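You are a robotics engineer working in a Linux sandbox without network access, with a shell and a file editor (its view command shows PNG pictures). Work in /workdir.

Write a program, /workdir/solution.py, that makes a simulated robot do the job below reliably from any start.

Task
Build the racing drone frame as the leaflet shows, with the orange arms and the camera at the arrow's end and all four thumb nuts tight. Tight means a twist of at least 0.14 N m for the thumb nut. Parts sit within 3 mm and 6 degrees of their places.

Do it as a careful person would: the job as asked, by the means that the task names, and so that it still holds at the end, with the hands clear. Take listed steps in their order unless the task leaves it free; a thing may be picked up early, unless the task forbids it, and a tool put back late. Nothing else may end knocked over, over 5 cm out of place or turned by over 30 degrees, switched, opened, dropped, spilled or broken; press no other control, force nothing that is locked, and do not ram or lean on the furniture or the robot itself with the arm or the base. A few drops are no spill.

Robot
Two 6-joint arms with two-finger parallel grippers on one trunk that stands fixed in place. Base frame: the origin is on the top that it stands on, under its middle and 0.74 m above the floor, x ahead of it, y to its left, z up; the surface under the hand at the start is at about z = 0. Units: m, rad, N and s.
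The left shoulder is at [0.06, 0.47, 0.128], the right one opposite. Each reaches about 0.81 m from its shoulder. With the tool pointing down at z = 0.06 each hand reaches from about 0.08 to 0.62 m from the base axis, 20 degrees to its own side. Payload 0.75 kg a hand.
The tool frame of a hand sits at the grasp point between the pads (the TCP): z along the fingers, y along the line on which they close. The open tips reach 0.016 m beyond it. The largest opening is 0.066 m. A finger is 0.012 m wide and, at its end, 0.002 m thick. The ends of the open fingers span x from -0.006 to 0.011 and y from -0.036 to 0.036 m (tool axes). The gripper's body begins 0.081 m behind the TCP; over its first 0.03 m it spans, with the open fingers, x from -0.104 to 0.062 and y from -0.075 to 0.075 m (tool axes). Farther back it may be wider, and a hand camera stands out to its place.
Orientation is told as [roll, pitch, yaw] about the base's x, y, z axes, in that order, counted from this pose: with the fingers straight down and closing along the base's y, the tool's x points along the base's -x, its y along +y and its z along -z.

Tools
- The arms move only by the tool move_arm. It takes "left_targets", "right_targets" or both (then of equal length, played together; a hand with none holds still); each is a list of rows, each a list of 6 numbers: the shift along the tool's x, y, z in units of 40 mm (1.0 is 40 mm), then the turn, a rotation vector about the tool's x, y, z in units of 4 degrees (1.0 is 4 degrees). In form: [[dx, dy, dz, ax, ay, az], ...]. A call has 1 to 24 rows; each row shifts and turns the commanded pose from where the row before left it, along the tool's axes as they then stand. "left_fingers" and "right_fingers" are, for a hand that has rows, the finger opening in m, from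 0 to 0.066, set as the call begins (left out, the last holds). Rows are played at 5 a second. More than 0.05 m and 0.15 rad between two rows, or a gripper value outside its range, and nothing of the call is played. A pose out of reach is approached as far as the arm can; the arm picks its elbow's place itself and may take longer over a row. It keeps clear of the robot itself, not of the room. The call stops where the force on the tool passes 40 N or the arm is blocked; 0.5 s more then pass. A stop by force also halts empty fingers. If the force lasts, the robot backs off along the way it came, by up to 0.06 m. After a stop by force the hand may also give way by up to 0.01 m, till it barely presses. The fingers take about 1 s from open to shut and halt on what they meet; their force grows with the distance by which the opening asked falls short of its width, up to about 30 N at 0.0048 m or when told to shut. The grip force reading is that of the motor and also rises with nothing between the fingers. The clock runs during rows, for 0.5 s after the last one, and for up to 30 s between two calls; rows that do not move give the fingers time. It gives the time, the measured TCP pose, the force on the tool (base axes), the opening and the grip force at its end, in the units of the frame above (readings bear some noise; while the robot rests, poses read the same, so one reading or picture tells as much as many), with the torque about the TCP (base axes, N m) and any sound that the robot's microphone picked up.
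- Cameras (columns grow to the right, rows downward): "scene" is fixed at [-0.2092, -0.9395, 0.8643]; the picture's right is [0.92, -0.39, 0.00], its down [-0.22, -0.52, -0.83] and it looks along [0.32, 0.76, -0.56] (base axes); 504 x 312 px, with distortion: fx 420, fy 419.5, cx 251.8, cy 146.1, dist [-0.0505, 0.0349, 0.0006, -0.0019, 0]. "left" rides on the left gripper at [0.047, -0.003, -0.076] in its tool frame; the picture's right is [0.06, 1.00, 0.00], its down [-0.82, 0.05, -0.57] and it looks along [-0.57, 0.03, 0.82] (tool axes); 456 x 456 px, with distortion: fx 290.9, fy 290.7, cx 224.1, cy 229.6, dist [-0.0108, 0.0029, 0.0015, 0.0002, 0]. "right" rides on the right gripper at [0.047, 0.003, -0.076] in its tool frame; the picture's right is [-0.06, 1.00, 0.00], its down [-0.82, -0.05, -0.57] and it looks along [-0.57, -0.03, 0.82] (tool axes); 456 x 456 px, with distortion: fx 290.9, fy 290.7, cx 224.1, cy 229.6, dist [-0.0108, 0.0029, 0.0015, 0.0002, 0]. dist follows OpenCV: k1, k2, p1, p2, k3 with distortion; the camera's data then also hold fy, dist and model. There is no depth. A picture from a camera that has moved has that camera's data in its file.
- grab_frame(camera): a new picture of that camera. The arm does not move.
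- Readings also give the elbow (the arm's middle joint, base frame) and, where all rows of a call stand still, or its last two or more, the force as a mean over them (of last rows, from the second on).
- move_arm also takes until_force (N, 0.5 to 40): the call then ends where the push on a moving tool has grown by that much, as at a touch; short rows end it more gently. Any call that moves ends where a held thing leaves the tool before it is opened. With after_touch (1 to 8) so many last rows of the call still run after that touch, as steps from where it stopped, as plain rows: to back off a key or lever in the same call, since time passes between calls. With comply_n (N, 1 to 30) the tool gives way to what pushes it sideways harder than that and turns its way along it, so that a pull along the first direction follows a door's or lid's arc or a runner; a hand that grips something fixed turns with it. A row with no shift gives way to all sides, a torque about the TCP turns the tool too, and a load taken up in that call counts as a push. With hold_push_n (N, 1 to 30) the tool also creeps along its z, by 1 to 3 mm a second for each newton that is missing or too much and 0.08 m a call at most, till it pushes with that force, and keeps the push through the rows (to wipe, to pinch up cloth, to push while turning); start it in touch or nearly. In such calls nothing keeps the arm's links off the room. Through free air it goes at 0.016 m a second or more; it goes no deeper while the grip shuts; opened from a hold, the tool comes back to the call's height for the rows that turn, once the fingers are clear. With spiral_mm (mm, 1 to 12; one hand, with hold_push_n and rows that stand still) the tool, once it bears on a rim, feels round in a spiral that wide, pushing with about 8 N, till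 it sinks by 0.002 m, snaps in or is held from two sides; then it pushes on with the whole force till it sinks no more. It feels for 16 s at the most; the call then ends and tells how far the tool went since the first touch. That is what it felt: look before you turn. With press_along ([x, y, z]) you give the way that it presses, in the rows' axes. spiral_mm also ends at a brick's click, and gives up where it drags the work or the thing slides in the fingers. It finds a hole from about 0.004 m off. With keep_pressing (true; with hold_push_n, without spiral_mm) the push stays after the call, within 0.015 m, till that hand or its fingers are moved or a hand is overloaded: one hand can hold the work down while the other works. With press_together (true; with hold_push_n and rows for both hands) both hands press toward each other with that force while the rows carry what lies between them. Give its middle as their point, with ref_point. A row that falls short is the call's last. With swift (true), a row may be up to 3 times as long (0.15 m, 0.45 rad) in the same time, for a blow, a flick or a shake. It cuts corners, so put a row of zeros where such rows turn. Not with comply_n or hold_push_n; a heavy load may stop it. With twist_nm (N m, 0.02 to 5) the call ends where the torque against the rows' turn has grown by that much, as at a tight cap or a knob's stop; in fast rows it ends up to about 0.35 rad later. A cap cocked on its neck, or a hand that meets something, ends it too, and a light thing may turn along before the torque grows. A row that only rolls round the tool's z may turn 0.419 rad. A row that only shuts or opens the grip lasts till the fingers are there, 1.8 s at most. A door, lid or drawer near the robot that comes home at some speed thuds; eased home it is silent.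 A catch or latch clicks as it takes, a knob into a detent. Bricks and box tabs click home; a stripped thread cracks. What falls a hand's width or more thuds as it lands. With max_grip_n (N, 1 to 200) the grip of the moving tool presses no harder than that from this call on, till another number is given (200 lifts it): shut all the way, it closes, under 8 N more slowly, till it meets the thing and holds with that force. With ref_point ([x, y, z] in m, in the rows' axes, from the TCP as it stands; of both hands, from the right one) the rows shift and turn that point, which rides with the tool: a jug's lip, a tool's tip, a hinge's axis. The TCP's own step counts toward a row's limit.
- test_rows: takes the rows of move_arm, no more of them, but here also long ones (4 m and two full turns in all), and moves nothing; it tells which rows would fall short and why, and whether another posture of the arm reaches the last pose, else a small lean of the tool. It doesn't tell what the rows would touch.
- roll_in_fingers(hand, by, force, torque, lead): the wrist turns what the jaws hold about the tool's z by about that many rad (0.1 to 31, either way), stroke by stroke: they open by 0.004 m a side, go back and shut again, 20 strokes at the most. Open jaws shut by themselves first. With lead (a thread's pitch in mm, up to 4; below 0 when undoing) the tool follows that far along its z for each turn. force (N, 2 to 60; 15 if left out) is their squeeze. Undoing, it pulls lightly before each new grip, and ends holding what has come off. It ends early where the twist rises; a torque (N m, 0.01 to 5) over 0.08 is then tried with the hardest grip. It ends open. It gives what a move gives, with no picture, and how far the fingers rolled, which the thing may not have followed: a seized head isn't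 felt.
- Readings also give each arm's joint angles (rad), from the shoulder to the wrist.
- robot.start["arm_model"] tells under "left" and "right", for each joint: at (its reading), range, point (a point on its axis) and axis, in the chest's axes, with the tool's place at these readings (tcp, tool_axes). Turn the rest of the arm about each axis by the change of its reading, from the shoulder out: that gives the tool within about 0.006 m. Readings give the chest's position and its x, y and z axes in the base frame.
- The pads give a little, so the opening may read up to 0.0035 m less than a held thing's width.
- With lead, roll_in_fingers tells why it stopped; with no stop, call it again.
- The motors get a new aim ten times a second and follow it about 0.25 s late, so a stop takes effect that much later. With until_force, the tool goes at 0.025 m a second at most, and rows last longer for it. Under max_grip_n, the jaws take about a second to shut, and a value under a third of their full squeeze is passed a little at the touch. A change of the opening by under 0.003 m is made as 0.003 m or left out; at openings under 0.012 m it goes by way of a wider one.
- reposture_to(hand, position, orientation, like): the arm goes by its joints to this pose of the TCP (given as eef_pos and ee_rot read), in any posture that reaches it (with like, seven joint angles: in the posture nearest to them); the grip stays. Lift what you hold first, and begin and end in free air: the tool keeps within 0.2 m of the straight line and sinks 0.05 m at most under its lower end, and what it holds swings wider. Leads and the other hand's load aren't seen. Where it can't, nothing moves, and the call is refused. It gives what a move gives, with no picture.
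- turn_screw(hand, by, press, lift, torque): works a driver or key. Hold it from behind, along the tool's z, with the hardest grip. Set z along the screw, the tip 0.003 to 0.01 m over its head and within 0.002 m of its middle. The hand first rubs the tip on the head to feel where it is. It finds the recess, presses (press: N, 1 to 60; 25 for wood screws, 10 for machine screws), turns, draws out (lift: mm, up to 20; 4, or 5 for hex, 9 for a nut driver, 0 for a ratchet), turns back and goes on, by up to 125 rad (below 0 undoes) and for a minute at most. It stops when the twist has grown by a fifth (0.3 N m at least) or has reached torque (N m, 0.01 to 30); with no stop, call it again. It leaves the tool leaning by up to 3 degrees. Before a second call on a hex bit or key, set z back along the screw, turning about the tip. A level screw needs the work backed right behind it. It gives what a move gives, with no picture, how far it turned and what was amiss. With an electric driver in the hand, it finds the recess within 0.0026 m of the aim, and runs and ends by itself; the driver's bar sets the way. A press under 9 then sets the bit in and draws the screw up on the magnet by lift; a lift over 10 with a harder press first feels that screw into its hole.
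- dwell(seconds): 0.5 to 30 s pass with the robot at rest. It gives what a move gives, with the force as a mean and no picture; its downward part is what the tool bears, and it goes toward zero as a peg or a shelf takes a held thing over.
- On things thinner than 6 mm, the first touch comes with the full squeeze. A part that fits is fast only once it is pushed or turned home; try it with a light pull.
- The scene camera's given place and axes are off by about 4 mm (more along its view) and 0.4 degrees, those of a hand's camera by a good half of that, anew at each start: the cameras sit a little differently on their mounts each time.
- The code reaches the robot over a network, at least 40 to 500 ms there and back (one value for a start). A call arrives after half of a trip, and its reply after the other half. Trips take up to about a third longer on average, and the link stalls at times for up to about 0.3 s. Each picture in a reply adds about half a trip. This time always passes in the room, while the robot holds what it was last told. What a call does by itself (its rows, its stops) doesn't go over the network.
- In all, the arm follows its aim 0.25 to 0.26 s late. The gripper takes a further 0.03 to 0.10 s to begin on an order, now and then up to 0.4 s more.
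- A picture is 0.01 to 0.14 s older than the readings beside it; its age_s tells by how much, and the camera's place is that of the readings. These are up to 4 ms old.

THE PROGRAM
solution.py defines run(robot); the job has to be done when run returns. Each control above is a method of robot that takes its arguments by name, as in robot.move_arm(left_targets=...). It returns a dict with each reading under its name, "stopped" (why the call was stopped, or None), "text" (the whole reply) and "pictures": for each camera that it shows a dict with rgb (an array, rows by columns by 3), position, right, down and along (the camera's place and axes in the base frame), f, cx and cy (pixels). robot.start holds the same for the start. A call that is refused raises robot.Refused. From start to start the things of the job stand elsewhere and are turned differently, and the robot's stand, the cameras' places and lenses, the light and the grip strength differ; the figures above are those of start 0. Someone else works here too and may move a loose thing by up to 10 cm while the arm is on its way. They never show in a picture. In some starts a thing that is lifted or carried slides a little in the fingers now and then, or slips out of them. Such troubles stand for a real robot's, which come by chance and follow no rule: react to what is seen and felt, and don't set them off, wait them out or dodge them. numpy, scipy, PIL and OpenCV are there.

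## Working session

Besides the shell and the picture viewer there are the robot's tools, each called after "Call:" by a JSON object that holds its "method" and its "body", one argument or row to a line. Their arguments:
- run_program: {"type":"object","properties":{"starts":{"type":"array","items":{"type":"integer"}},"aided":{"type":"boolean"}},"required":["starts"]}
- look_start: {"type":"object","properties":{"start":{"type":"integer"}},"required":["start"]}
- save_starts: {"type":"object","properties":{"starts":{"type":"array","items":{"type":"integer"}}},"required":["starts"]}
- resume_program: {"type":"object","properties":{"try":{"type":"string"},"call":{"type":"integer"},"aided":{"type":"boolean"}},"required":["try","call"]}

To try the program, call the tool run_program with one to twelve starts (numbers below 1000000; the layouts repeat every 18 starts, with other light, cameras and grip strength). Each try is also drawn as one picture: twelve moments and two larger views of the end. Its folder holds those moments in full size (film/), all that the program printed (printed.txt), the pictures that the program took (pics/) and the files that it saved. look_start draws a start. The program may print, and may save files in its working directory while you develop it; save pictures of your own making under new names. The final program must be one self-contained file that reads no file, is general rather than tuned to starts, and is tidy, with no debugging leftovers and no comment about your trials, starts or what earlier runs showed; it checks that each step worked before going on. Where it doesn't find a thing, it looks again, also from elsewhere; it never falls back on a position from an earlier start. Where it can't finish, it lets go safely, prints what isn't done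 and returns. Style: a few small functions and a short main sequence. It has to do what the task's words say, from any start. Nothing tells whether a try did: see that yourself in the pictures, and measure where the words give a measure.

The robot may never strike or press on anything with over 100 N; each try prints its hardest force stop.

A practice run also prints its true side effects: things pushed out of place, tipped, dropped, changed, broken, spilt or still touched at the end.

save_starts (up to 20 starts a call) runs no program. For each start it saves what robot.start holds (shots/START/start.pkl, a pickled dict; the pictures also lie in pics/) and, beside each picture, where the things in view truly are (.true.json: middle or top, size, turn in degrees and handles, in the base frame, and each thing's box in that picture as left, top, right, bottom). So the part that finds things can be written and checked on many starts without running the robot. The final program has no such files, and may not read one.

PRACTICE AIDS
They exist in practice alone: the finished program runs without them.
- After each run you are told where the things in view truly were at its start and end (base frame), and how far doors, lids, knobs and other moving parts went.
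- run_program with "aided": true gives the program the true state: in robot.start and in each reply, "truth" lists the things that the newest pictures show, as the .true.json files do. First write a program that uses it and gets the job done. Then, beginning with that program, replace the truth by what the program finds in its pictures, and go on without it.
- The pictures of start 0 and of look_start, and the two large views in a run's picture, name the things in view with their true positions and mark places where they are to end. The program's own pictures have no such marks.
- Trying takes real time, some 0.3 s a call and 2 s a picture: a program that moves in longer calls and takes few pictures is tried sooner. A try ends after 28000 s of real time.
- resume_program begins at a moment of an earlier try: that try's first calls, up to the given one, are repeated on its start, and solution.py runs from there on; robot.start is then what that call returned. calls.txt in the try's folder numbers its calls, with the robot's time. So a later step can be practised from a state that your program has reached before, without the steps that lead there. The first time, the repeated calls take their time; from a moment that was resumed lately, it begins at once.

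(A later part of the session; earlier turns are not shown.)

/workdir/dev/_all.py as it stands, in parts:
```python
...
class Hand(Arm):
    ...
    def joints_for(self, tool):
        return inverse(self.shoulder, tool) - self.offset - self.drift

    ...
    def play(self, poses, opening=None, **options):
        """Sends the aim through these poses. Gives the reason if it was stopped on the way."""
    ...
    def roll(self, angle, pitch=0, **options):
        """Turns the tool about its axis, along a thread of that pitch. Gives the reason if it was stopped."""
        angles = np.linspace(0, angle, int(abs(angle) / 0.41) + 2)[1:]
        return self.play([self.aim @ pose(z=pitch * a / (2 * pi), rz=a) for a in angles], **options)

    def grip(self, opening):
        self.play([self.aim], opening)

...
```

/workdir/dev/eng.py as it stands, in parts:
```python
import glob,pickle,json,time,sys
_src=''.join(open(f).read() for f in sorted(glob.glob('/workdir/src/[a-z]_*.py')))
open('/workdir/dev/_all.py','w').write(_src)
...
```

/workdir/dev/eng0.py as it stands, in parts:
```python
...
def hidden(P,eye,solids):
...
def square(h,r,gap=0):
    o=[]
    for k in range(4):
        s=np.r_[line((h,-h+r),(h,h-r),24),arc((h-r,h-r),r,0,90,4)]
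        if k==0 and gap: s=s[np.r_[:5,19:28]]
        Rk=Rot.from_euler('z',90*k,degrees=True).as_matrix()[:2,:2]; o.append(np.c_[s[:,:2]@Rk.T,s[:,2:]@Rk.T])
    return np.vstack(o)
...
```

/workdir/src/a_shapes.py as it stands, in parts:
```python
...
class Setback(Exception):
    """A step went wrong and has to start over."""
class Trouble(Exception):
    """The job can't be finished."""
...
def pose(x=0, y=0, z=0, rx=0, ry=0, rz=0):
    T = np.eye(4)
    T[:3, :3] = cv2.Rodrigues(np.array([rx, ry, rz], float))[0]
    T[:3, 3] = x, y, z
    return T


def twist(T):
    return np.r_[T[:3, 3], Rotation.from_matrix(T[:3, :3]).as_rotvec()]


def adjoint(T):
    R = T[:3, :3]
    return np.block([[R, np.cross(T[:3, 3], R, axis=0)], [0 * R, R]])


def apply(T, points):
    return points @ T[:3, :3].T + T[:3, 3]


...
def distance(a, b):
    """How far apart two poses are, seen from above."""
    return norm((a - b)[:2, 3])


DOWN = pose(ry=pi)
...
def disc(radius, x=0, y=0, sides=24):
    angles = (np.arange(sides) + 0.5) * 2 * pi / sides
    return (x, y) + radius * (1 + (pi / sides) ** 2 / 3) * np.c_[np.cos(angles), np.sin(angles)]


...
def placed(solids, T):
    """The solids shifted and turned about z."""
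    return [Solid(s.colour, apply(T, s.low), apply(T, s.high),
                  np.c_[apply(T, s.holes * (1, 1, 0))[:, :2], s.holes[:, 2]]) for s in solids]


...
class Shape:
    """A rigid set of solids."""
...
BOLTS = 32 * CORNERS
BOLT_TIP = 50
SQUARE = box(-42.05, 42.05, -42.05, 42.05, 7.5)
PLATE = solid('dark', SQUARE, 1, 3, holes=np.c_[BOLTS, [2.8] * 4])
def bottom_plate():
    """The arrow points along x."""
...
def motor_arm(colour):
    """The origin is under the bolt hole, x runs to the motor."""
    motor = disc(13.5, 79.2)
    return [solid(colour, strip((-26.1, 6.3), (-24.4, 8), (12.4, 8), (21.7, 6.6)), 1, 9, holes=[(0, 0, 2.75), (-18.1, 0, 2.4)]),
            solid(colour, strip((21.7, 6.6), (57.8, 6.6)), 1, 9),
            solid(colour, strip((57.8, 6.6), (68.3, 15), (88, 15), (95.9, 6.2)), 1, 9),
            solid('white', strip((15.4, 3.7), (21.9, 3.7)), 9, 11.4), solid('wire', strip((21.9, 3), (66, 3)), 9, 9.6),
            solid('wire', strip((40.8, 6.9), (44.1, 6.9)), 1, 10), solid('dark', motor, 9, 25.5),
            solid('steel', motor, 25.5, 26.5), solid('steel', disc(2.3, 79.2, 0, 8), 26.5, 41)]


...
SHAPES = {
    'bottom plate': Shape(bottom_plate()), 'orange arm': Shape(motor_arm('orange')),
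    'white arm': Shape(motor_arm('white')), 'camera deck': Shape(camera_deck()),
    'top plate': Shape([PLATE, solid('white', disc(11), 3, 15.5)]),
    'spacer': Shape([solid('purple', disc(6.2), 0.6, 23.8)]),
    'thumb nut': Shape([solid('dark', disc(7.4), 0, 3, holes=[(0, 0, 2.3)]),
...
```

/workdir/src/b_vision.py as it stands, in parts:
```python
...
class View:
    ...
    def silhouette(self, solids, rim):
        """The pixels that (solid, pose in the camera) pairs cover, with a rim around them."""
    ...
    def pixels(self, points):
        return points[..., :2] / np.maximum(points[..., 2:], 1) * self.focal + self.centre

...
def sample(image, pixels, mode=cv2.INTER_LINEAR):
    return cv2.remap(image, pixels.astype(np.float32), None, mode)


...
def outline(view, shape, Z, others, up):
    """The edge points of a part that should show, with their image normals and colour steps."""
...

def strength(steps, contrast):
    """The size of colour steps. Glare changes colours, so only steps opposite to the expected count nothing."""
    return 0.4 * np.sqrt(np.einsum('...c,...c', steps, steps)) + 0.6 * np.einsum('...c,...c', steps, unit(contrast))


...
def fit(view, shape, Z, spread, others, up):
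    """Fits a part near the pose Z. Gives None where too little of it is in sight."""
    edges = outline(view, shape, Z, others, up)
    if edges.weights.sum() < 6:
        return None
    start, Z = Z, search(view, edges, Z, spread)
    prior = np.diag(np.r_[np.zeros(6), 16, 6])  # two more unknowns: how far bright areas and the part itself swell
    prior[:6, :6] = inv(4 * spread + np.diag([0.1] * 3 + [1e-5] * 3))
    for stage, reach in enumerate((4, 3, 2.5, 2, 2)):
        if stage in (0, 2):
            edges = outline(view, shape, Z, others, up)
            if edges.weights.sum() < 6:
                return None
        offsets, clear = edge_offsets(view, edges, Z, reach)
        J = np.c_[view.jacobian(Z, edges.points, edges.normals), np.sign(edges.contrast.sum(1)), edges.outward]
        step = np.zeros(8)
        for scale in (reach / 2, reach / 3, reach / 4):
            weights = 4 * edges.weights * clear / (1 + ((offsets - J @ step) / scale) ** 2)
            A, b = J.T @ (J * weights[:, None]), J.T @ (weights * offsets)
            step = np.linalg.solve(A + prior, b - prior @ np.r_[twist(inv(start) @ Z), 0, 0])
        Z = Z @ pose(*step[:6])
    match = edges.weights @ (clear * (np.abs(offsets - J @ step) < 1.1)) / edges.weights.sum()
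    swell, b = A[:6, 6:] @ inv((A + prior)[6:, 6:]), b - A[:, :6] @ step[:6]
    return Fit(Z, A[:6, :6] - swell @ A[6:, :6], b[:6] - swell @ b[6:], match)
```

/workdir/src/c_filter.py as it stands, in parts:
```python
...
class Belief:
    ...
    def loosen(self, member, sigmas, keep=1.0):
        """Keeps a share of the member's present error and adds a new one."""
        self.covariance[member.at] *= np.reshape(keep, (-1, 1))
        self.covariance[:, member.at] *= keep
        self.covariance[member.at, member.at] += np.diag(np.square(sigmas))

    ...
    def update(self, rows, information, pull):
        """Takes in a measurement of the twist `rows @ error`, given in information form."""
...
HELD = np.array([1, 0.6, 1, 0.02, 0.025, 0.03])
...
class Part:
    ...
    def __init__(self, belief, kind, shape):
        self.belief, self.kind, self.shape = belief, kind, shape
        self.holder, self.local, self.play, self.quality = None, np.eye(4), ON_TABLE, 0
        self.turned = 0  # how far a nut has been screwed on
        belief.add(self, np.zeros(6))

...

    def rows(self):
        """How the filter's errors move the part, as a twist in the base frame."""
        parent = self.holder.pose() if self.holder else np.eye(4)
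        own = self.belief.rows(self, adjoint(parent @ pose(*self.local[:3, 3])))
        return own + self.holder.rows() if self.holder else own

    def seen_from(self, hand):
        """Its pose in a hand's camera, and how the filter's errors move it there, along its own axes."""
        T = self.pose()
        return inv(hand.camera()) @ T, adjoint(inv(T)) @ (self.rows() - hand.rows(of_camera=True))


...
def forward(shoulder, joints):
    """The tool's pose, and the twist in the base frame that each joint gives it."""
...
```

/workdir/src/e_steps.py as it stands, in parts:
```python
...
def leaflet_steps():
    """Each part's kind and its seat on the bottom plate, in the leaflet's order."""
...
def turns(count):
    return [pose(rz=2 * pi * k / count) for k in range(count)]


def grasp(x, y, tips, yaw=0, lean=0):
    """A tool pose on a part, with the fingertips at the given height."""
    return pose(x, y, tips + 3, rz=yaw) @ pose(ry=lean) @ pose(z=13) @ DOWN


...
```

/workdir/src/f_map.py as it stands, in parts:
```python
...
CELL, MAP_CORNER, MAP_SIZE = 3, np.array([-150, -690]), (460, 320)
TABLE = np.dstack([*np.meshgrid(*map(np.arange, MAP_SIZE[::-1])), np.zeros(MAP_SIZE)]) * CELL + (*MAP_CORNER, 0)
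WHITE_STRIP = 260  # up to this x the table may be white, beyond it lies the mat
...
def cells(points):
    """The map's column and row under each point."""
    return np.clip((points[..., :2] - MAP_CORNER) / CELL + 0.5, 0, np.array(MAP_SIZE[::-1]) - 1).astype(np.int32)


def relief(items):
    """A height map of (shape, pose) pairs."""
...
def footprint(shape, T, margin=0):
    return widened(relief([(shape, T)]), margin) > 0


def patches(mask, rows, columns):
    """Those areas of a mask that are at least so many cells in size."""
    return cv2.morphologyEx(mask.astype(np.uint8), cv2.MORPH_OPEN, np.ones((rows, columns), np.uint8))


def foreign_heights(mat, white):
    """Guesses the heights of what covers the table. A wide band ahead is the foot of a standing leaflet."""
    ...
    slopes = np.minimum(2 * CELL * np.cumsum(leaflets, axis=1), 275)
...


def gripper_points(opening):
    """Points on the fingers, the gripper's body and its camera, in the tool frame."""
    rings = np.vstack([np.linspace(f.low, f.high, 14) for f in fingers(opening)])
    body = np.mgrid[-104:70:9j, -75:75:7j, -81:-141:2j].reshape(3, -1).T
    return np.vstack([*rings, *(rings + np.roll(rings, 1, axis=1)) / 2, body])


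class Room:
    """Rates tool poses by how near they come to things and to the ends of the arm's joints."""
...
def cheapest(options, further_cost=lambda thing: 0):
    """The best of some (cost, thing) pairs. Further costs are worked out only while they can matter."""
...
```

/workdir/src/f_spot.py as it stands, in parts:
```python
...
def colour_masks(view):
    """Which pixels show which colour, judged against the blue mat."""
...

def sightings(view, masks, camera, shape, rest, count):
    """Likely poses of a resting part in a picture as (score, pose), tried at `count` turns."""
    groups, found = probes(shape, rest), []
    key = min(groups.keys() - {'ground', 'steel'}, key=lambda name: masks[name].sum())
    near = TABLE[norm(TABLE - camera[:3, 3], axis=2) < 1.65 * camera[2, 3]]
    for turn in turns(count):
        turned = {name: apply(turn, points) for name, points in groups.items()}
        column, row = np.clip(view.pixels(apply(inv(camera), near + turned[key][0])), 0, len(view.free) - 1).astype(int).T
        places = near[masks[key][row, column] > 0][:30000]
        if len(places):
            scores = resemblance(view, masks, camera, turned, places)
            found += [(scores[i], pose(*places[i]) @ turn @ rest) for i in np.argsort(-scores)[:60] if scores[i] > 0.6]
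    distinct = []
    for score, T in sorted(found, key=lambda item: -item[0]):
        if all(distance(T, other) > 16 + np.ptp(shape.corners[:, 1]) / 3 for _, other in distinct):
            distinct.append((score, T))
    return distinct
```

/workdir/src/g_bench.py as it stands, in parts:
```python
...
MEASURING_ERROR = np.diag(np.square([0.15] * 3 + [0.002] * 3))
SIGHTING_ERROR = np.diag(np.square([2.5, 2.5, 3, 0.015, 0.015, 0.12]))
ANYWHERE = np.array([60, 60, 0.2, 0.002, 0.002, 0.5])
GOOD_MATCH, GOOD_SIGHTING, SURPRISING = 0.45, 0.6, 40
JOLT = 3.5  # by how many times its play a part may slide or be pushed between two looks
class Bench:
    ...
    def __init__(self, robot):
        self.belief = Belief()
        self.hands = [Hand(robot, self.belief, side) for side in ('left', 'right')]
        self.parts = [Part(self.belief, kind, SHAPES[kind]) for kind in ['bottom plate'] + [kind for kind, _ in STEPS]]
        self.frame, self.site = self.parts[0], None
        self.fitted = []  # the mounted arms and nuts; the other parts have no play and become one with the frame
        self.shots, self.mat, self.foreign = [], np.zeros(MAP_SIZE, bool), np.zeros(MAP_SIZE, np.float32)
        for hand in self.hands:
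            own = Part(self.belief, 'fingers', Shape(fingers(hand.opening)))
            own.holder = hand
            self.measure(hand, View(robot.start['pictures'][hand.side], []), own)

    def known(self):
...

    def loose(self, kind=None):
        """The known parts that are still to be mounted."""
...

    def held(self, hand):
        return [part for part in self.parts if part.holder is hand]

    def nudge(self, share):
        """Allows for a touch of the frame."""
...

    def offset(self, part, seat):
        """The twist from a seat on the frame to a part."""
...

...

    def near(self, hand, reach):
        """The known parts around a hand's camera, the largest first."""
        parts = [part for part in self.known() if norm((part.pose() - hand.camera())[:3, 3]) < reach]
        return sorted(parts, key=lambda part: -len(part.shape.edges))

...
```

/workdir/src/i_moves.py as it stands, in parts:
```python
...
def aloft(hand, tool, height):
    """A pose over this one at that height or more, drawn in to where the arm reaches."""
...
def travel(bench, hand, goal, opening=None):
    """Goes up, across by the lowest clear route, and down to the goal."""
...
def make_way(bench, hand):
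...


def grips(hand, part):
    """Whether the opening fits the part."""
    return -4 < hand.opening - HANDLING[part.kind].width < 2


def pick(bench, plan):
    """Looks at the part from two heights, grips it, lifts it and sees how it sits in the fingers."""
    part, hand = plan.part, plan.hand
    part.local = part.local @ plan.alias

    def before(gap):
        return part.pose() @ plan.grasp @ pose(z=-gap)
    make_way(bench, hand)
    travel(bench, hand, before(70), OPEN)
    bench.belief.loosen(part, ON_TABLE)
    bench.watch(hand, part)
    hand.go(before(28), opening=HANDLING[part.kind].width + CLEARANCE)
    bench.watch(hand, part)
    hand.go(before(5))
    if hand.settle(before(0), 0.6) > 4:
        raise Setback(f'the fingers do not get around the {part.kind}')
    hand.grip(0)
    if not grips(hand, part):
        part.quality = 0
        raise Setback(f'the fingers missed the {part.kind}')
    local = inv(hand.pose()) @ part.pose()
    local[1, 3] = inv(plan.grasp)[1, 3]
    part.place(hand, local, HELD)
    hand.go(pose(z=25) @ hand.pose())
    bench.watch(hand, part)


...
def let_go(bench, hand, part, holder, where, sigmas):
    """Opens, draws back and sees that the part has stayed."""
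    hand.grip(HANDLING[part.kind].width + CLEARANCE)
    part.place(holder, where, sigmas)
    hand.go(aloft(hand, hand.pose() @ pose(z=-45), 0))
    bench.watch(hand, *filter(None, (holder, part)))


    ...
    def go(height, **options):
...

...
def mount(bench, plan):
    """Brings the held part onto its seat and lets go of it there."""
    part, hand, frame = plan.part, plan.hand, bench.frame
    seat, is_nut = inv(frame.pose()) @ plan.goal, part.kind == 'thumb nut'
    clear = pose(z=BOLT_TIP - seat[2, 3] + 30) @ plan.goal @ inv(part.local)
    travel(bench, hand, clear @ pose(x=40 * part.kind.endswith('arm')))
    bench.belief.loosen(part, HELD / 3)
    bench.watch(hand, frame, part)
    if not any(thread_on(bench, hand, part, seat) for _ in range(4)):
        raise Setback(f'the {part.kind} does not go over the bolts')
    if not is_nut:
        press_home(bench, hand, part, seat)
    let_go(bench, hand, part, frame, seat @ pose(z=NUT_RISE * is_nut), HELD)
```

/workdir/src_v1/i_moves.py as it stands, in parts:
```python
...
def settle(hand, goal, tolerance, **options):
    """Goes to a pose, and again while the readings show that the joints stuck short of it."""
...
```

View /workdir/dev/m.png

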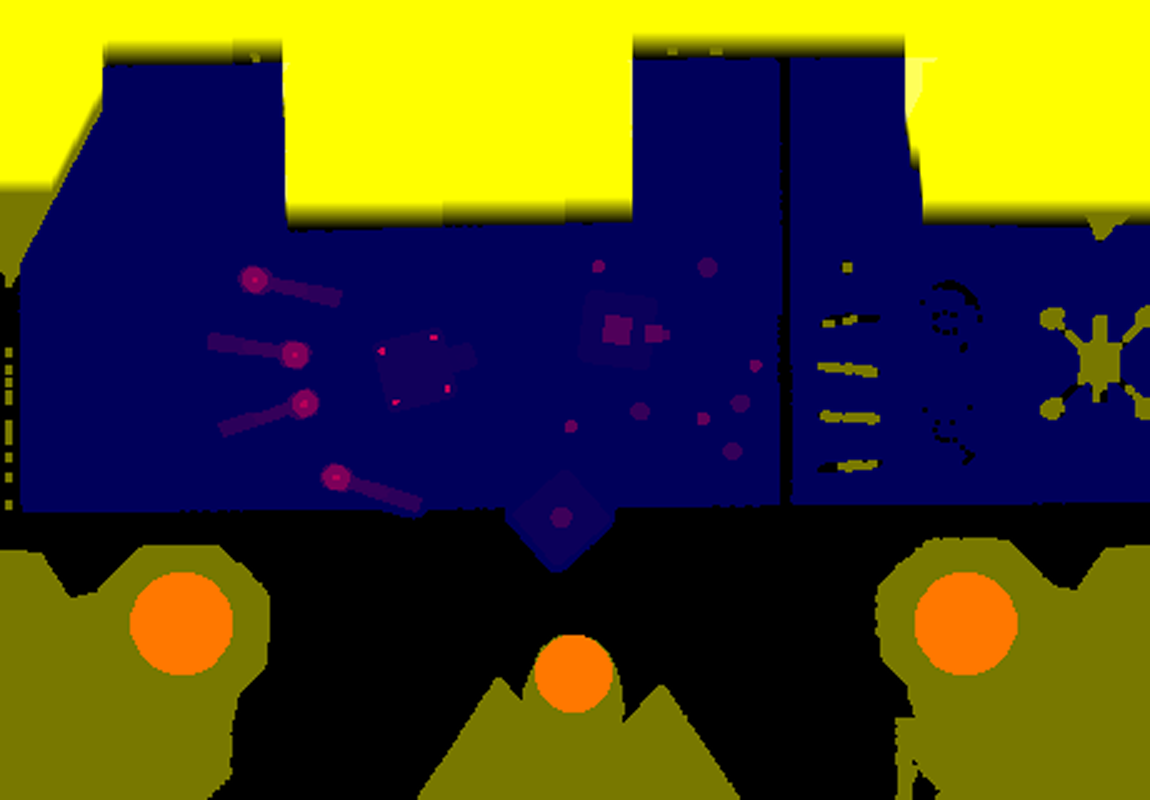

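```bash
cd /workdir && cp -r src /tmp/src_020 && python - <<'E'
def sub(p,*pairs):
    s=open('src/'+p).read()
    for a,b in zip(pairs[::2],pairs[1::2]):
        assert s.count(a)==1,(p,a,s.count(a)); s=s.replace(a,b)
    open('src/'+p,'w').write(s)
def between(p,a,b,new):
    s=open('src/'+p).read(); i=s.index(a); j=s.index(b,i) if b else len(s); open('src/'+p,'w').write(s[:i]+new+s[j:])

sub('b_vision.py',
'''def strength(steps''','''def telling(edges):
    """Whether an outline has enough edges across every direction to pin a part down."""
    return np.linalg.eigvalsh(edges.normals.T * edges.weights @ edges.normals)[0] > 2.5


def strength(steps''',
'''    if edges.weights.sum() < 6:
        return None
    start''','''    if not telling(edges):
        return None
    start''',
'''            if edges.weights.sum() < 6:''','''            if not telling(edges):''')

sub('c_filter.py',
'''        self.turned = 0  # how far a nut has been screwed on
''','''        self.width, self.turned = 0, 0  # its width where it is held, and how far a nut has been screwed on
''',
'''    def rows(self):
        """How the filter's errors move the part''','''    def movers(self):
        """The parts whose shifting would shift this one."""
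        return [self, self.holder] if isinstance(self.holder, Part) else [self]

    def rows(self):
        """How the filter's errors move the part''')

between('e_steps.py','def grasp(',None,'''Grasp = namedtuple('Grasp', 'tool width')


def grasp(width, x, y, tips, yaw=0, lean=0):
    """A tool pose on a part, with the fingertips at the given height, and the part's width there."""
    return Grasp(pose(x, y, tips + 3, rz=yaw) @ pose(ry=lean) @ pose(z=13) @ DOWN, width)


def leaning(width, x, tips, yaws, leans):
    return [grasp(width, x, 0, tips, yaw, sign * lean) for yaw in yaws for lean in leans for sign in (1, -1)]


STEPS = leaflet_steps()
FINISHED = Shape(bottom_plate() + [s for kind, seat in STEPS for s in placed(SHAPES[kind].solids, seat)])
ROUND = 'spacer', 'thumb nut'

# Per kind: the grasps to mount it with, further ones to shift or right it with, the turns that leave it looking
# the same, the ways it can lie on the table (upright first), and the tool shifts that show the frame past it.
Handling = namedtuple('Handling', 'grasps other_grasps aliases rests peeks')
PLATE_PEEKS = [pose(30, 65), pose(30, -65)]
ARM_HANDLING = Handling(
    [grasp(13.2, 29, 0, 1.5)],
    [grasp(13.2, 32, 0, 1.5, pi), *(grasp(27, MOTOR, 0, 14, k * pi / 4) for k in range(8)),
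     *leaning(27, MOTOR, 16, (pi / 2, -pi / 2), (0.95, 1.65))],
    turns(1), [pose(z=1, ry=-0.038), *(pose(z=10.3, ry=-0.07) @ pose(rx=roll) for roll in (1.66, -1.66))], [pose(40)])
HANDLING = {
    'bottom plate': Handling([grasp(5, x, y, 24, np.arctan2(y, x) + k * pi / 2) for x, y in BOLTS for k in (1, -1)],
                             [], turns(1), turns(1), []),
    'orange arm': ARM_HANDLING, 'white arm': ARM_HANDLING,
    'camera deck': Handling([grasp(30, 0, 0, 7, yaw) for yaw in (0, pi)], leaning(30, 0, 9, (0, pi), [0.2]),
                            turns(1), turns(1), PLATE_PEEKS),
    'top plate': Handling([grasp(22, 0, 0, 5.5)], leaning(22, 0, 6, [0], [0.2]), turns(4), turns(1), PLATE_PEEKS),
    'spacer': Handling([grasp(12, 0, 0, 11)], leaning(12, 0, 10, [0], (0.35, 0.9, pi / 2)),
                       turns(16) + [pose(z=24, rx=pi) @ turn for turn in turns(16)],
                       [pose(), pose(-12, 0, 6, ry=pi / 2)], turns(1)),
    'thumb nut': Handling([grasp(19.4, 0, 0, 4.5)], leaning(19.4, 0, 4.5, [0], (0.35, 0.9, pi / 2, pi - 0.7, pi)),
                          turns(16), [pose(), pose(-7, 0, 9.7, ry=pi / 2), pose(z=13, ry=pi)], turns(1))}
''')
sub('a_shapes.py','BOLT_TIP = 50\n','BOLT_TIP, MOTOR = 50, 79.2  # how high the bolts stand, and how far out on an arm its motor is\n',
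 'disc(13.5, 79.2)','disc(13.5, MOTOR)','disc(2.3, 79.2, 0, 8)','disc(2.3, MOTOR, 0, 8)')
sub('f_map.py','-81:-141:2j','-72:-141:2j')

sub('f_spot.py',
'''def sightings(view, masks, camera, shape, rest, count):
    """Likely poses of a resting part in a picture as (score, pose), tried at `count` turns."""''',
'''def sightings(view, masks, camera, ground, shape, rest, count):
    """Likely poses of a part that rests on one of the ground points, as (score, pose), tried at `count` turns."""''',
'near = TABLE[norm(TABLE - camera[:3, 3], axis=2) < 1.65 * camera[2, 3]]','near = ground[norm(ground - camera[:3, 3], axis=-1) < 1.65 * camera[2, 3]]')

sub('g_bench.py',
'''SIGHTING_ERROR = np.diag(np.square([2.5, 2.5, 3, 0.015, 0.015, 0.12]))
ANYWHERE = np.array([60, 60, 0.2, 0.002, 0.002, 0.5])
''','''SIGHTING_ERROR = np.diag(np.square([2.5, 2.5, 3, 0.015, 0.015, 0.12]))
LYING_FLAT, PROPPED_UP = np.array([60, 60, 0.2, 0.002, 0.002, 0.5]), np.array([60, 60, 4, 0.08, 0.08, 0.5])
''',
'''        self.shots, self.mat, self.foreign = [], np.zeros(MAP_SIZE, bool), np.zeros(MAP_SIZE, np.float32)
''','''        self.shots, self.mat, self.bare, self.foreign = [], *np.zeros((3, *MAP_SIZE), np.float32)
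''')
between('g_bench.py','    def near(self',None,'''    def around(self, hand, part, T):
        """The other known parts near a pose, as (shape, pose in the hand's camera)."""
        return [(other.shape, inv(hand.camera()) @ other.pose()) for other in self.known()
                if other is not part and distance(other.pose(), T) < 200]

    def in_sight(self, hand, view, reach):
        """The known parts within reach of a hand's camera, those with the longest visible outline first."""
        def length(part):
            others = self.around(hand, part, part.pose())
            return outline(view, part.shape, part.seen_from(hand)[0], others, hand.camera()[2, :3]).weights.sum()
        parts = [part for part in self.known() if norm((part.pose() - hand.camera())[:3, 3]) < reach]
        return sorted(parts, key=length, reverse=True)

    def absorb(self, hand, part, found):
        """Corrects the belief by a fit. One that surprises it shows that the part has moved."""
        Z, rows = part.seen_from(hand)
        soften = inv(np.eye(6) + found.information @ MEASURING_ERROR)
        information = soften @ found.information
        pull = soften @ found.pull + information @ twist(inv(Z) @ found.pose)
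        for mover in part.movers():
            scatter = information + information @ self.belief.spread(rows) @ information + 1e-6 * np.eye(6)
            if pull @ inv(scatter) @ pull > SURPRISING and part.quality:
                self.belief.loosen(mover, JOLT * mover.play)
        self.belief.update(rows, information, pull)

    def measure(self, hand, view, part, insist=False):
        """Fits a part where it is believed, or with `insist` also around there. Gives the match, or None if hidden."""
        Z, rows = part.seen_from(hand)
        spread, others, up = self.belief.spread(rows), self.around(hand, part, part.pose()), hand.camera()[2, :3]
        found = fit(view, part.shape, Z, spread, others, up)
        if found and insist and found.match < 0.8:
            moved = JOLT * np.hstack([rows[:, mover.at] * mover.play for mover in part.movers()])
            second = fit(view, part.shape, Z, spread + moved @ moved.T, others, up)
            found = second if second and second.match > found.match + 0.08 else found
        if found and found.match > GOOD_MATCH:
            self.absorb(hand, part, found)
        return found and found.match

    def watch(self, hand, *parts):
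        """Takes a picture and measures these parts and those near by. One that has gone is a setback."""
        view, best = hand.view(), {}
        for part in dict.fromkeys([*self.in_sight(hand, view, 260), *parts]):
            match = self.measure(hand, view, part, insist=part in parts and best.get(part, 0) < 0.7)
            if match is not None:
                best.update({mover: max(match, best.get(mover, 0)) for mover in part.movers()})
        for part in parts:
            if part.quality and best.get(part, 1) < GOOD_MATCH:
                (self.frame if part in self.fitted else part).quality = 0
                raise Setback(f'the {part.kind} is not where it should be')

    def overview(self, hand):
        """Takes a picture from afar and checks the known parts in it. One that fails twice counts as lost."""
        view = hand.view()
        for part in self.in_sight(hand, view, 600):
            match = self.measure(hand, view, part)
            if match is not None and match < 0.3 and part not in self.fitted:
                part.quality = part.quality / 2 if part.quality > GOOD_SIGHTING else 0
        return view, colour_masks(view)

    def covered(self, hand, view, rim, colour=None):
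        """The pixels that the known parts cover, or only their pieces of one colour."""
        return view.silhouette([(s, part.seen_from(hand)[0]) for part in self.known()
                                for s in part.shape.solids if colour in (None, s.colour)], rim)

    def scan(self, hand):
        """Looks for parts that stand upright on the table. A find takes the place of those that were seen worse."""
        view, masks = self.overview(hand)
        camera, finds = hand.camera(), []
        for kind, shape in SHAPES.items():
            for score, T in sightings(view, masks, camera, TABLE, shape, HANDLING[kind].rests[0], 1 if kind in ROUND else 48):
                found = fit(view, shape, inv(camera) @ T, SIGHTING_ERROR, [], camera[2, :3])
                finds += [(score * found.match * (0.7 if abs(T[1, 3]) > 490 else 1), kind, T, found)] if found else []
        for quality, kind, T, found in sorted(finds, key=lambda find: -find[0]):
            alike, area = [part for part in self.parts if part.kind == kind], footprint(SHAPES[kind], T)
            rivals = [part for part in self.known() if distance(part.pose(), T) < 200
                      and (area & footprint(part.shape, part.pose())).sum() > min(area.sum() / 5, 12)]
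            part = min([rival for rival in rivals if rival in alike] or alike, key=lambda part: part.quality)
            if quality > max(GOOD_SIGHTING, *(rival.quality for rival in [part, *rivals])):
                for rival in rivals:
                    rival.quality = 0
                self.admit(hand, part, quality, T, found, LYING_FLAT)
        self.chart(hand, view, masks)

    def seek(self, hand):
        """Looks for the lost parts among the colours that nothing else explains. They may lie any way, on anything."""
        view, masks = self.overview(hand)
        heights = relief([(part.shape, part.pose()) for part in self.known()])
        seats = [(self.frame.pose() @ seat)[:3, 3] for _, seat in STEPS]
        ground = np.r_[np.dstack([TABLE[..., :2], heights]).reshape(-1, 3), seats]
        for part in self.lost():
            unexplained = {name: mask & (name in ('dark', 'steel')) | mask & ~self.covered(hand, view, 7, name)
                           for name, mask in masks.items()}
            unexplained['ground'] = masks['ground'] | self.covered(hand, view, 7)
            find = max(self.candidates(hand, view, unexplained, ground, heights, part), key=lambda find: find[0], default=[0])
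            if find[0] > GOOD_SIGHTING:
                self.admit(hand, part, *find)
        self.chart(hand, view, masks)

    def candidates(self, hand, view, masks, ground, heights, part):
        """Fits of a lost part in each way that it can lie, as (quality, pose, fit, how it may stray from that pose)."""
        camera = hand.camera()
        for rest in HANDLING[part.kind].rests:
            count = 1 if part.kind in ROUND and rest[2, 2] ** 2 > 0.5 else 48
            for score, T in sightings(view, masks, camera, ground, part.shape, rest, count):
                sigmas = PROPPED_UP if heights[footprint(part.shape, T)].any() else LYING_FLAT
                error = np.diag(np.square(sigmas * (0, 0, 1, 1, 1, 0)))
                turn = adjoint(pose(0, 0, 0, *-twist(T)[3:]))
                found = fit(view, part.shape, inv(camera) @ T, turn @ (SIGHTING_ERROR + error) @ turn.T,
                            self.around(hand, part, T), camera[2, :3])
                if found:
                    yield score * found.match * (0.7 if abs(T[1, 3]) > 490 else 1), T, found, sigmas

    def admit(self, hand, part, quality, T, found, sigmas):
        part.quality = 0
        part.place(None, T, sigmas)
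        self.absorb(hand, part, found)
        part.quality = quality

    def chart(self, hand, view, masks):
        """Adds a picture to the table's map, and draws that anew with what is known by now of the arms' errors."""
        layers = np.dstack([masks['ground'] | self.covered(hand, view, 17), masks['white']])
        self.shots.append((hand, hand.joints + hand.drift, view, layers))
        seen = np.zeros((*MAP_SIZE, 2), np.uint8)
        for hand, joints, view, layers in self.shots:
            camera = forward(hand.shoulder, joints + hand.offset)[0] @ hand.mount
            seen |= sample(layers, view.pixels(apply(inv(camera), TABLE)), cv2.INTER_NEAREST)
        self.mat, white = patches(seen[..., 0] == 0, 2, 2) == 0, seen[..., 1] > 0
        self.bare = patches(~self.mat & ~(white & (TABLE[..., 0] < WHITE_STRIP)), 2, 2) == 0
        self.foreign = foreign_heights(self.mat, white)
''')
sub('g_bench.py','''    def held(self''','''    def lost(self):
        return [part for part in self.parts if not part.quality]

    def held(self''')
E
cat > src/h_plan.py <<'E'


# ---------------------------------------------------------------------------------- plans

Plan = namedtuple('Plan', 'part hand alias grasp goal')
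CLEARANCE = 11  # how much wider than a part the fingers open


def by_distance(bench, T):
    """The hands, the one with the nearer shoulder first."""
    return sorted(bench.hands, key=lambda hand: distance(T, pose(*hand.shoulder)))


def mounting_hands(bench, kind):
    """The hands that have to reach all seats of a kind."""
    return bench.hands[:1] if kind.endswith('arm') else bench.hands


def room_for(bench, part, width):
    return Room(bench.heights(part), width + CLEARANCE)


def best_plan(bench, part, grasps, goals):
    """The cheapest way to carry a part to one of the goals. Both they and the plan come with their cost."""
    plans = []
    for held in grasps:
        room = room_for(bench, part, held.width)
        for hand in bench.hands:
            taking, alias = cheapest((room.cost(hand, part.pose() @ alias @ held.tool), alias)
                                     for alias in HANDLING[part.kind].aliases)
            if taking < np.inf:
                leaving, goal = cheapest(goals, lambda goal: room.cost(hand, goal @ held.tool))
                lean = norm((part.pose() @ alias @ held.tool)[:2, 2])
                effort = distance(part.pose(), pose(*hand.shoulder)) / 200 + 4 * lean
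                plans.append((taking + leaving + effort, Plan(part, hand, alias, held, goal)))
    return cheapest(plans)


def seat_choices(kind, seat):
    """The turns at which a part may go on its seat, as (cost, pose) pairs."""
    if kind in ROUND:
        return [(abs(yaw), seat @ pose(rz=yaw)) for yaw in (0, -0.4, 0.4)]
    return [(0, seat @ alias) for alias in HANDLING[kind].aliases]


def astride(arm, yaw, *leans):
    """Tool poses astride the motor of an arm at this pose, as (cost, pose) pairs. The first lean is best."""
    return [(abs(lean - leans[0]), arm @ grasp(27, MOTOR, 0, 13, yaw, lean).tool) for lean in leans]


def fence_choices(arm):
    """Poses astride a motor that lean out of the other hand's way."""
    return astride(arm, 0, 0.5, 0.65, 0.35)


def site_cost(bench, site, room):
    """How awkward it is to build the frame there."""
    cost = 0
    for kind, seat in STEPS[:5] + STEPS[-4:]:
        for hand in mounting_hands(bench, kind):
            cost += min(extra + room.cost(hand, choice @ held.tool, 20)
                        for extra, choice in seat_choices(kind, site @ seat) for held in HANDLING[kind].grasps)
    for _, seat in STEPS[:4]:
        hand = by_distance(bench, site @ pose(rz=pi) @ seat)[1]
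        cost += min(extra + room.cost(hand, tool, 20) for extra, tool in fence_choices(site @ seat))
    return cost


def choose_site(bench):
    """Where to build: in reach of both hands, with as little as can be in the way."""
    fixed, plate = bench.heights(*bench.parts), bench.frame.pose()
    areas = [footprint(part.shape, part.pose()) for part in bench.loose()]
    sites = [pose(x, y) @ turn for x in range(180, 281, 20) for y in range(-30, 31, 15) for turn in turns(24)]
    options = []
    for site in [plate] * lies_flat(bench.frame) + sites:
        taken = footprint(FINISHED, site, 18)
        chores = sum((taken & area).any() for area in areas) + (site is not plate) + 10 * fixed[taken].any()
        options.append((2 * chores + norm(twist(inv(plate) @ site)[3:]) / 4, site))
    room = Room(fixed, 30)
    return cheapest(options, lambda site: site_cost(bench, site, room))[1]


def lies_flat(part):
    """Whether a part stands upright on the table itself."""
    return abs(part.pose()[2, 3]) < 2.5 and part.pose()[2, 2] > 0.998


def parking_places(bench, part, avoided=()):
    """Free places, beside the site and far from the avoided parts, that are handy for mounting, as (cost, pose) pairs."""
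    handling, free = HANDLING[part.kind], bench.bare & (bench.heights(part) == 0) & ~footprint(FINISHED, bench.site)
    for other in avoided:
        free &= ~footprint(other.shape, other.pose(), 70)
    gaps = CELL * cv2.distanceTransform(free.astype(np.uint8), cv2.DIST_L2, 3)
    room, places = room_for(bench, part, handling.grasps[0].width), []
    lies = [turn @ rest for turn in turns(8) for rest in handling.rests[:1 if lies_flat(part) else None]]
    for x, y in np.mgrid[120:446:25, -450:451:25].reshape(2, -1).T:
        for place in (pose(x, y) @ lie for lie in lies):
            column, row = cells(apply(place, part.shape.edges[::5, :3])).T
            gap = gaps[row, column].min()
            if gap > 15:
                handy = min(room.cost(hand, place @ held.tool, 10)
                            for hand in mounting_hands(bench, part.kind) for held in handling.grasps)
                way = distance(place, part.pose()) + distance(place, bench.site)
                places.append((handy + way / 200 + max(45 - gap, 0) / 12 + 2 * (~bench.mat[row, column]).mean()
                               + 3 * (1 - place[2, 2]), place))
    return places
E
python - <<'E'
def sub(p,*pairs):
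    s=open('/workdir/src/'+p).read()
    for a,b in zip(pairs[::2],pairs[1::2]):
        assert s.count(a)==1,(p,a,s.count(a)); s=s.replace(a,b)
    open('/workdir/src/'+p,'w').write(s)
sub('i_moves.py',
'''def grips(hand, part):
    """Whether the opening fits the part."""
    return -4 < hand.opening - HANDLING[part.kind].width < 2
''','''def grips(hand, part):
    """Whether the opening fits the part."""
    return -4 < hand.opening - part.width < 2
''',
'''    part.local = part.local @ plan.alias
''','''    part.local, part.width, part.turned = part.local @ plan.alias, plan.grasp.width, 0
''',
'part.pose() @ plan.grasp @ pose(z=-gap)','part.pose() @ plan.grasp.tool @ pose(z=-gap)',
'''    hand.go(before(28), opening=HANDLING[part.kind].width + CLEARANCE)
    bench.watch(hand, part)
''','''    first_seen = part.pose()
    hand.go(before(28), opening=part.width + CLEARANCE)
    bench.watch(hand, part)
    if distance(first_seen, part.pose()) > 5:
        raise Setback(f'the {part.kind} is being moved')
''',
'inv(plan.grasp)[1, 3]','inv(plan.grasp.tool)[1, 3]',
'hand.grip(HANDLING[part.kind].width + CLEARANCE)','hand.grip(part.width + CLEARANCE)',
'''    travel(bench, hand, clear @ pose(x=40 * part.kind.endswith('arm')))
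''','''    room = room_for(bench, part, part.width)
    travel(bench, hand, clear @ min(HANDLING[part.kind].peeks, key=lambda peek: room.cost(hand, clear @ peek)))
''')
E
cat > src/j_nuts.py <<'E'


# ---------------------------------------------------------------------------------- thumb nuts

NUT_GRASP = HANDLING['thumb nut'].grasps[0]
NUT_SEAT, NUT_RISE, PITCH = 43, 4.4, 0.8  # a nut on the bolt's tip is NUT_RISE over its seat
STROKE, FREE_RUN = 5, 35  # most of the wrist's range, and how far a nut turns to just short of its seat
TIGHT, SLIPPING = 0.18, 0.25  # N m: what is asked plus the reading's noise, and about where the pads slip
ARM_PLAY = 0.06  # how far a loose arm can swing on its pins


def around_nut(hand, nut, roll):
    """The upright tool pose on a nut, with the wrist at this roll angle."""
    tool = pose(*nut.pose()[:3, 3]) @ NUT_GRASP.tool
    return tool @ pose(rz=roll - hand.joints_for(tool)[5])


def grip_nut(bench, hand, nut, roll):
    """Opens, winds the wrist back to this roll angle, centres on the nut and grips it."""
    hand.grip(nut.width + CLEARANCE)
    hand.roll(roll - hand.joints[5])
    bench.nudge(0.5)
    bench.watch(hand, nut)
    if (hand.pose() - around_nut(hand, nut, roll))[2, 3] > 10:
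        hand.go(pose(z=6) @ around_nut(hand, nut, roll))
    hand.settle(around_nut(hand, nut, roll), 0.8)
    hand.grip(0)
    if not grips(hand, nut):
        raise Setback('the fingers missed the thumb nut')


def turn_nut(bench, hand, nut, angle, **options):
    before = hand.joints[5]
    hand.roll(angle, PITCH, **options)
    nut.turned += hand.joints[5] - before
    nut.local[2, 3] = max(nut.local[2, 3] - PITCH * (hand.joints[5] - before) / (2 * pi), NUT_SEAT)
    bench.belief.loosen(nut, HELD * (0.1, 0.1, 0.3, 0.1, 0.1, 0))


def long_stroke(bench, hand, nut, angle):
    """Spins the nut by that angle, or until it resists."""
    grip_nut(bench, hand, nut, -angle / 2)
    turn_nut(bench, hand, nut, angle, twist_nm=0.1)


def firm_stroke(bench, hand, nut, roll, idle):
    """Turns the nut in small steps around that roll angle. Gives the highest torque that two steps agree on."""
    grip_nut(bench, hand, nut, roll - 0.45)
    torques, peak = [], 0
    while len(torques) < 7 and peak < SLIPPING and grips(hand, nut):
        turn_nut(bench, hand, nut, 0.13)
        torques.append(hand.torque - idle)
        peak = max(peak, sum(torques[-2:]) / 2)
    return peak


def idle_torque(hand):
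    """What the wrist's own friction reads as."""
    torques = []
    for _ in range(10):
        hand.roll(0.13)
        torques.append(hand.torque)
    return np.mean(torques)


def draw_back(hand, opening):
    hand.grip(opening)
    hand.go(aloft(hand, hand.pose() @ pose(z=-50), 0))


def run_down(bench, nut):
    """Spins a nut most of the way down its bolt."""
    hand = min(bench.hands, key=lambda hand: distance(hand.pose(), nut.pose()))
    make_way(bench, hand)
    travel(bench, hand, pose(z=35) @ around_nut(hand, nut, -STROKE / 2), nut.width + CLEARANCE)
    for _ in range(10):
        if nut.turned < FREE_RUN - 0.5:
            long_stroke(bench, hand, nut, min(STROKE, FREE_RUN - nut.turned))
    draw_back(hand, nut.width + CLEARANCE)
    bench.nudge(0.5)
    bench.watch(hand, bench.frame, nut)


def screw_down(bench, hand, nut):
    """Tightens the nut, with the pads across the fence's push, until two strokes have reached the torque."""
    radial = bench.frame.pose() @ pose(*nut.local[:3, 3], rz=np.arctan2(*nut.local[1::-1, 3])) @ DOWN
    across = (hand.joints_for(radial)[5] + pi / 2) % pi - pi / 2
    travel(bench, hand, pose(z=35) @ around_nut(hand, nut, across - 1.3), nut.width + CLEARANCE)
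    idle, peaks = idle_torque(hand), []
    while sum(peak > TIGHT for peak in peaks) < 2:
        if len(peaks) > 20:
            raise Setback('the thumb nut does not get tight')
        if len(peaks) > 4 and peaks[-1] < 0.06:
            long_stroke(bench, hand, nut, STROKE)
        peaks.append(firm_stroke(bench, hand, nut, across, idle))


def swing_of(bench, corner):
    """How far an arm is turned from the middle of its play."""
    return bench.offset(bench.fitted[corner], STEPS[corner][1])[5]


def grip_motor(bench, hand, corner, swing, choices):
    """Closes a hand on an arm's motor at that swing of the arm. `choices` gives the tool poses for an arm's pose."""
    arm, frame = bench.fitted[corner], bench.frame
    room = Room(bench.heights(arm), 50)
    tool = cheapest(choices(STEPS[corner][1] @ pose(y=9 * swing, rz=swing)),
                    lambda tool: room.cost(hand, frame.pose() @ tool, 20))[1]
    make_way(bench, hand)
    travel(bench, hand, frame.pose() @ tool @ pose(z=-60), 50)
    bench.watch(hand, arm)
    hand.go(frame.pose() @ tool @ pose(z=-8))
    if hand.settle(frame.pose() @ tool, 0.8) > 5:
        raise Setback('the fingers do not get around the motor')
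    hand.grip(0)


def straighten(bench, corner):
    """Swings an arm into the middle of its play."""
    hand = by_distance(bench, bench.fitted[corner].pose() @ pose(MOTOR))[0]
    for _ in range(3):
        grip_motor(bench, hand, corner, 0, lambda arm: astride(arm, pi, 0, 0.3, -0.3))
        draw_back(hand, 50)
        bench.nudge(1)
        bench.watch(hand, bench.frame, bench.fitted[corner])
        if abs(swing_of(bench, corner)) < 0.025:
            return


def tighten(bench, corner, first=False):
    """Tightens a nut while the other hand holds the opposite motor.

    Until the first nut clamps the arms, that hand only holds the frame with its arm at the end of the play.
    """
    nut, opposite = bench.fitted[4 + corner], (corner + 2) % 4
    hand, other = by_distance(bench, nut.pose())
    grip_motor(bench, other, opposite, ARM_PLAY if first else swing_of(bench, opposite), fence_choices)
    screw_down(bench, hand, nut)
    draw_back(hand, nut.width + CLEARANCE)
    draw_back(other, 50)
    bench.nudge(1)
    bench.belief.loosen(nut, HELD * (0, 0, 2, 0, 0, 0))
    bench.watch(hand, bench.frame, nut)
    if nut.local[2, 3] > NUT_SEAT + 3:
        raise Trouble('a thumb nut jams above its seat')
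E
git diff --no-index --stat /tmp/src_020 src | tail -1; grep -n "grasp(79.2" /tmp/src_020/*
```

```text
/tmp/src_020/h_plan.py:46:    return [(abs(lean - leans[0]), arm @ grasp(79.2, 0, 3, yaw, lean)) for lean in leans]bash: git: command not found
```

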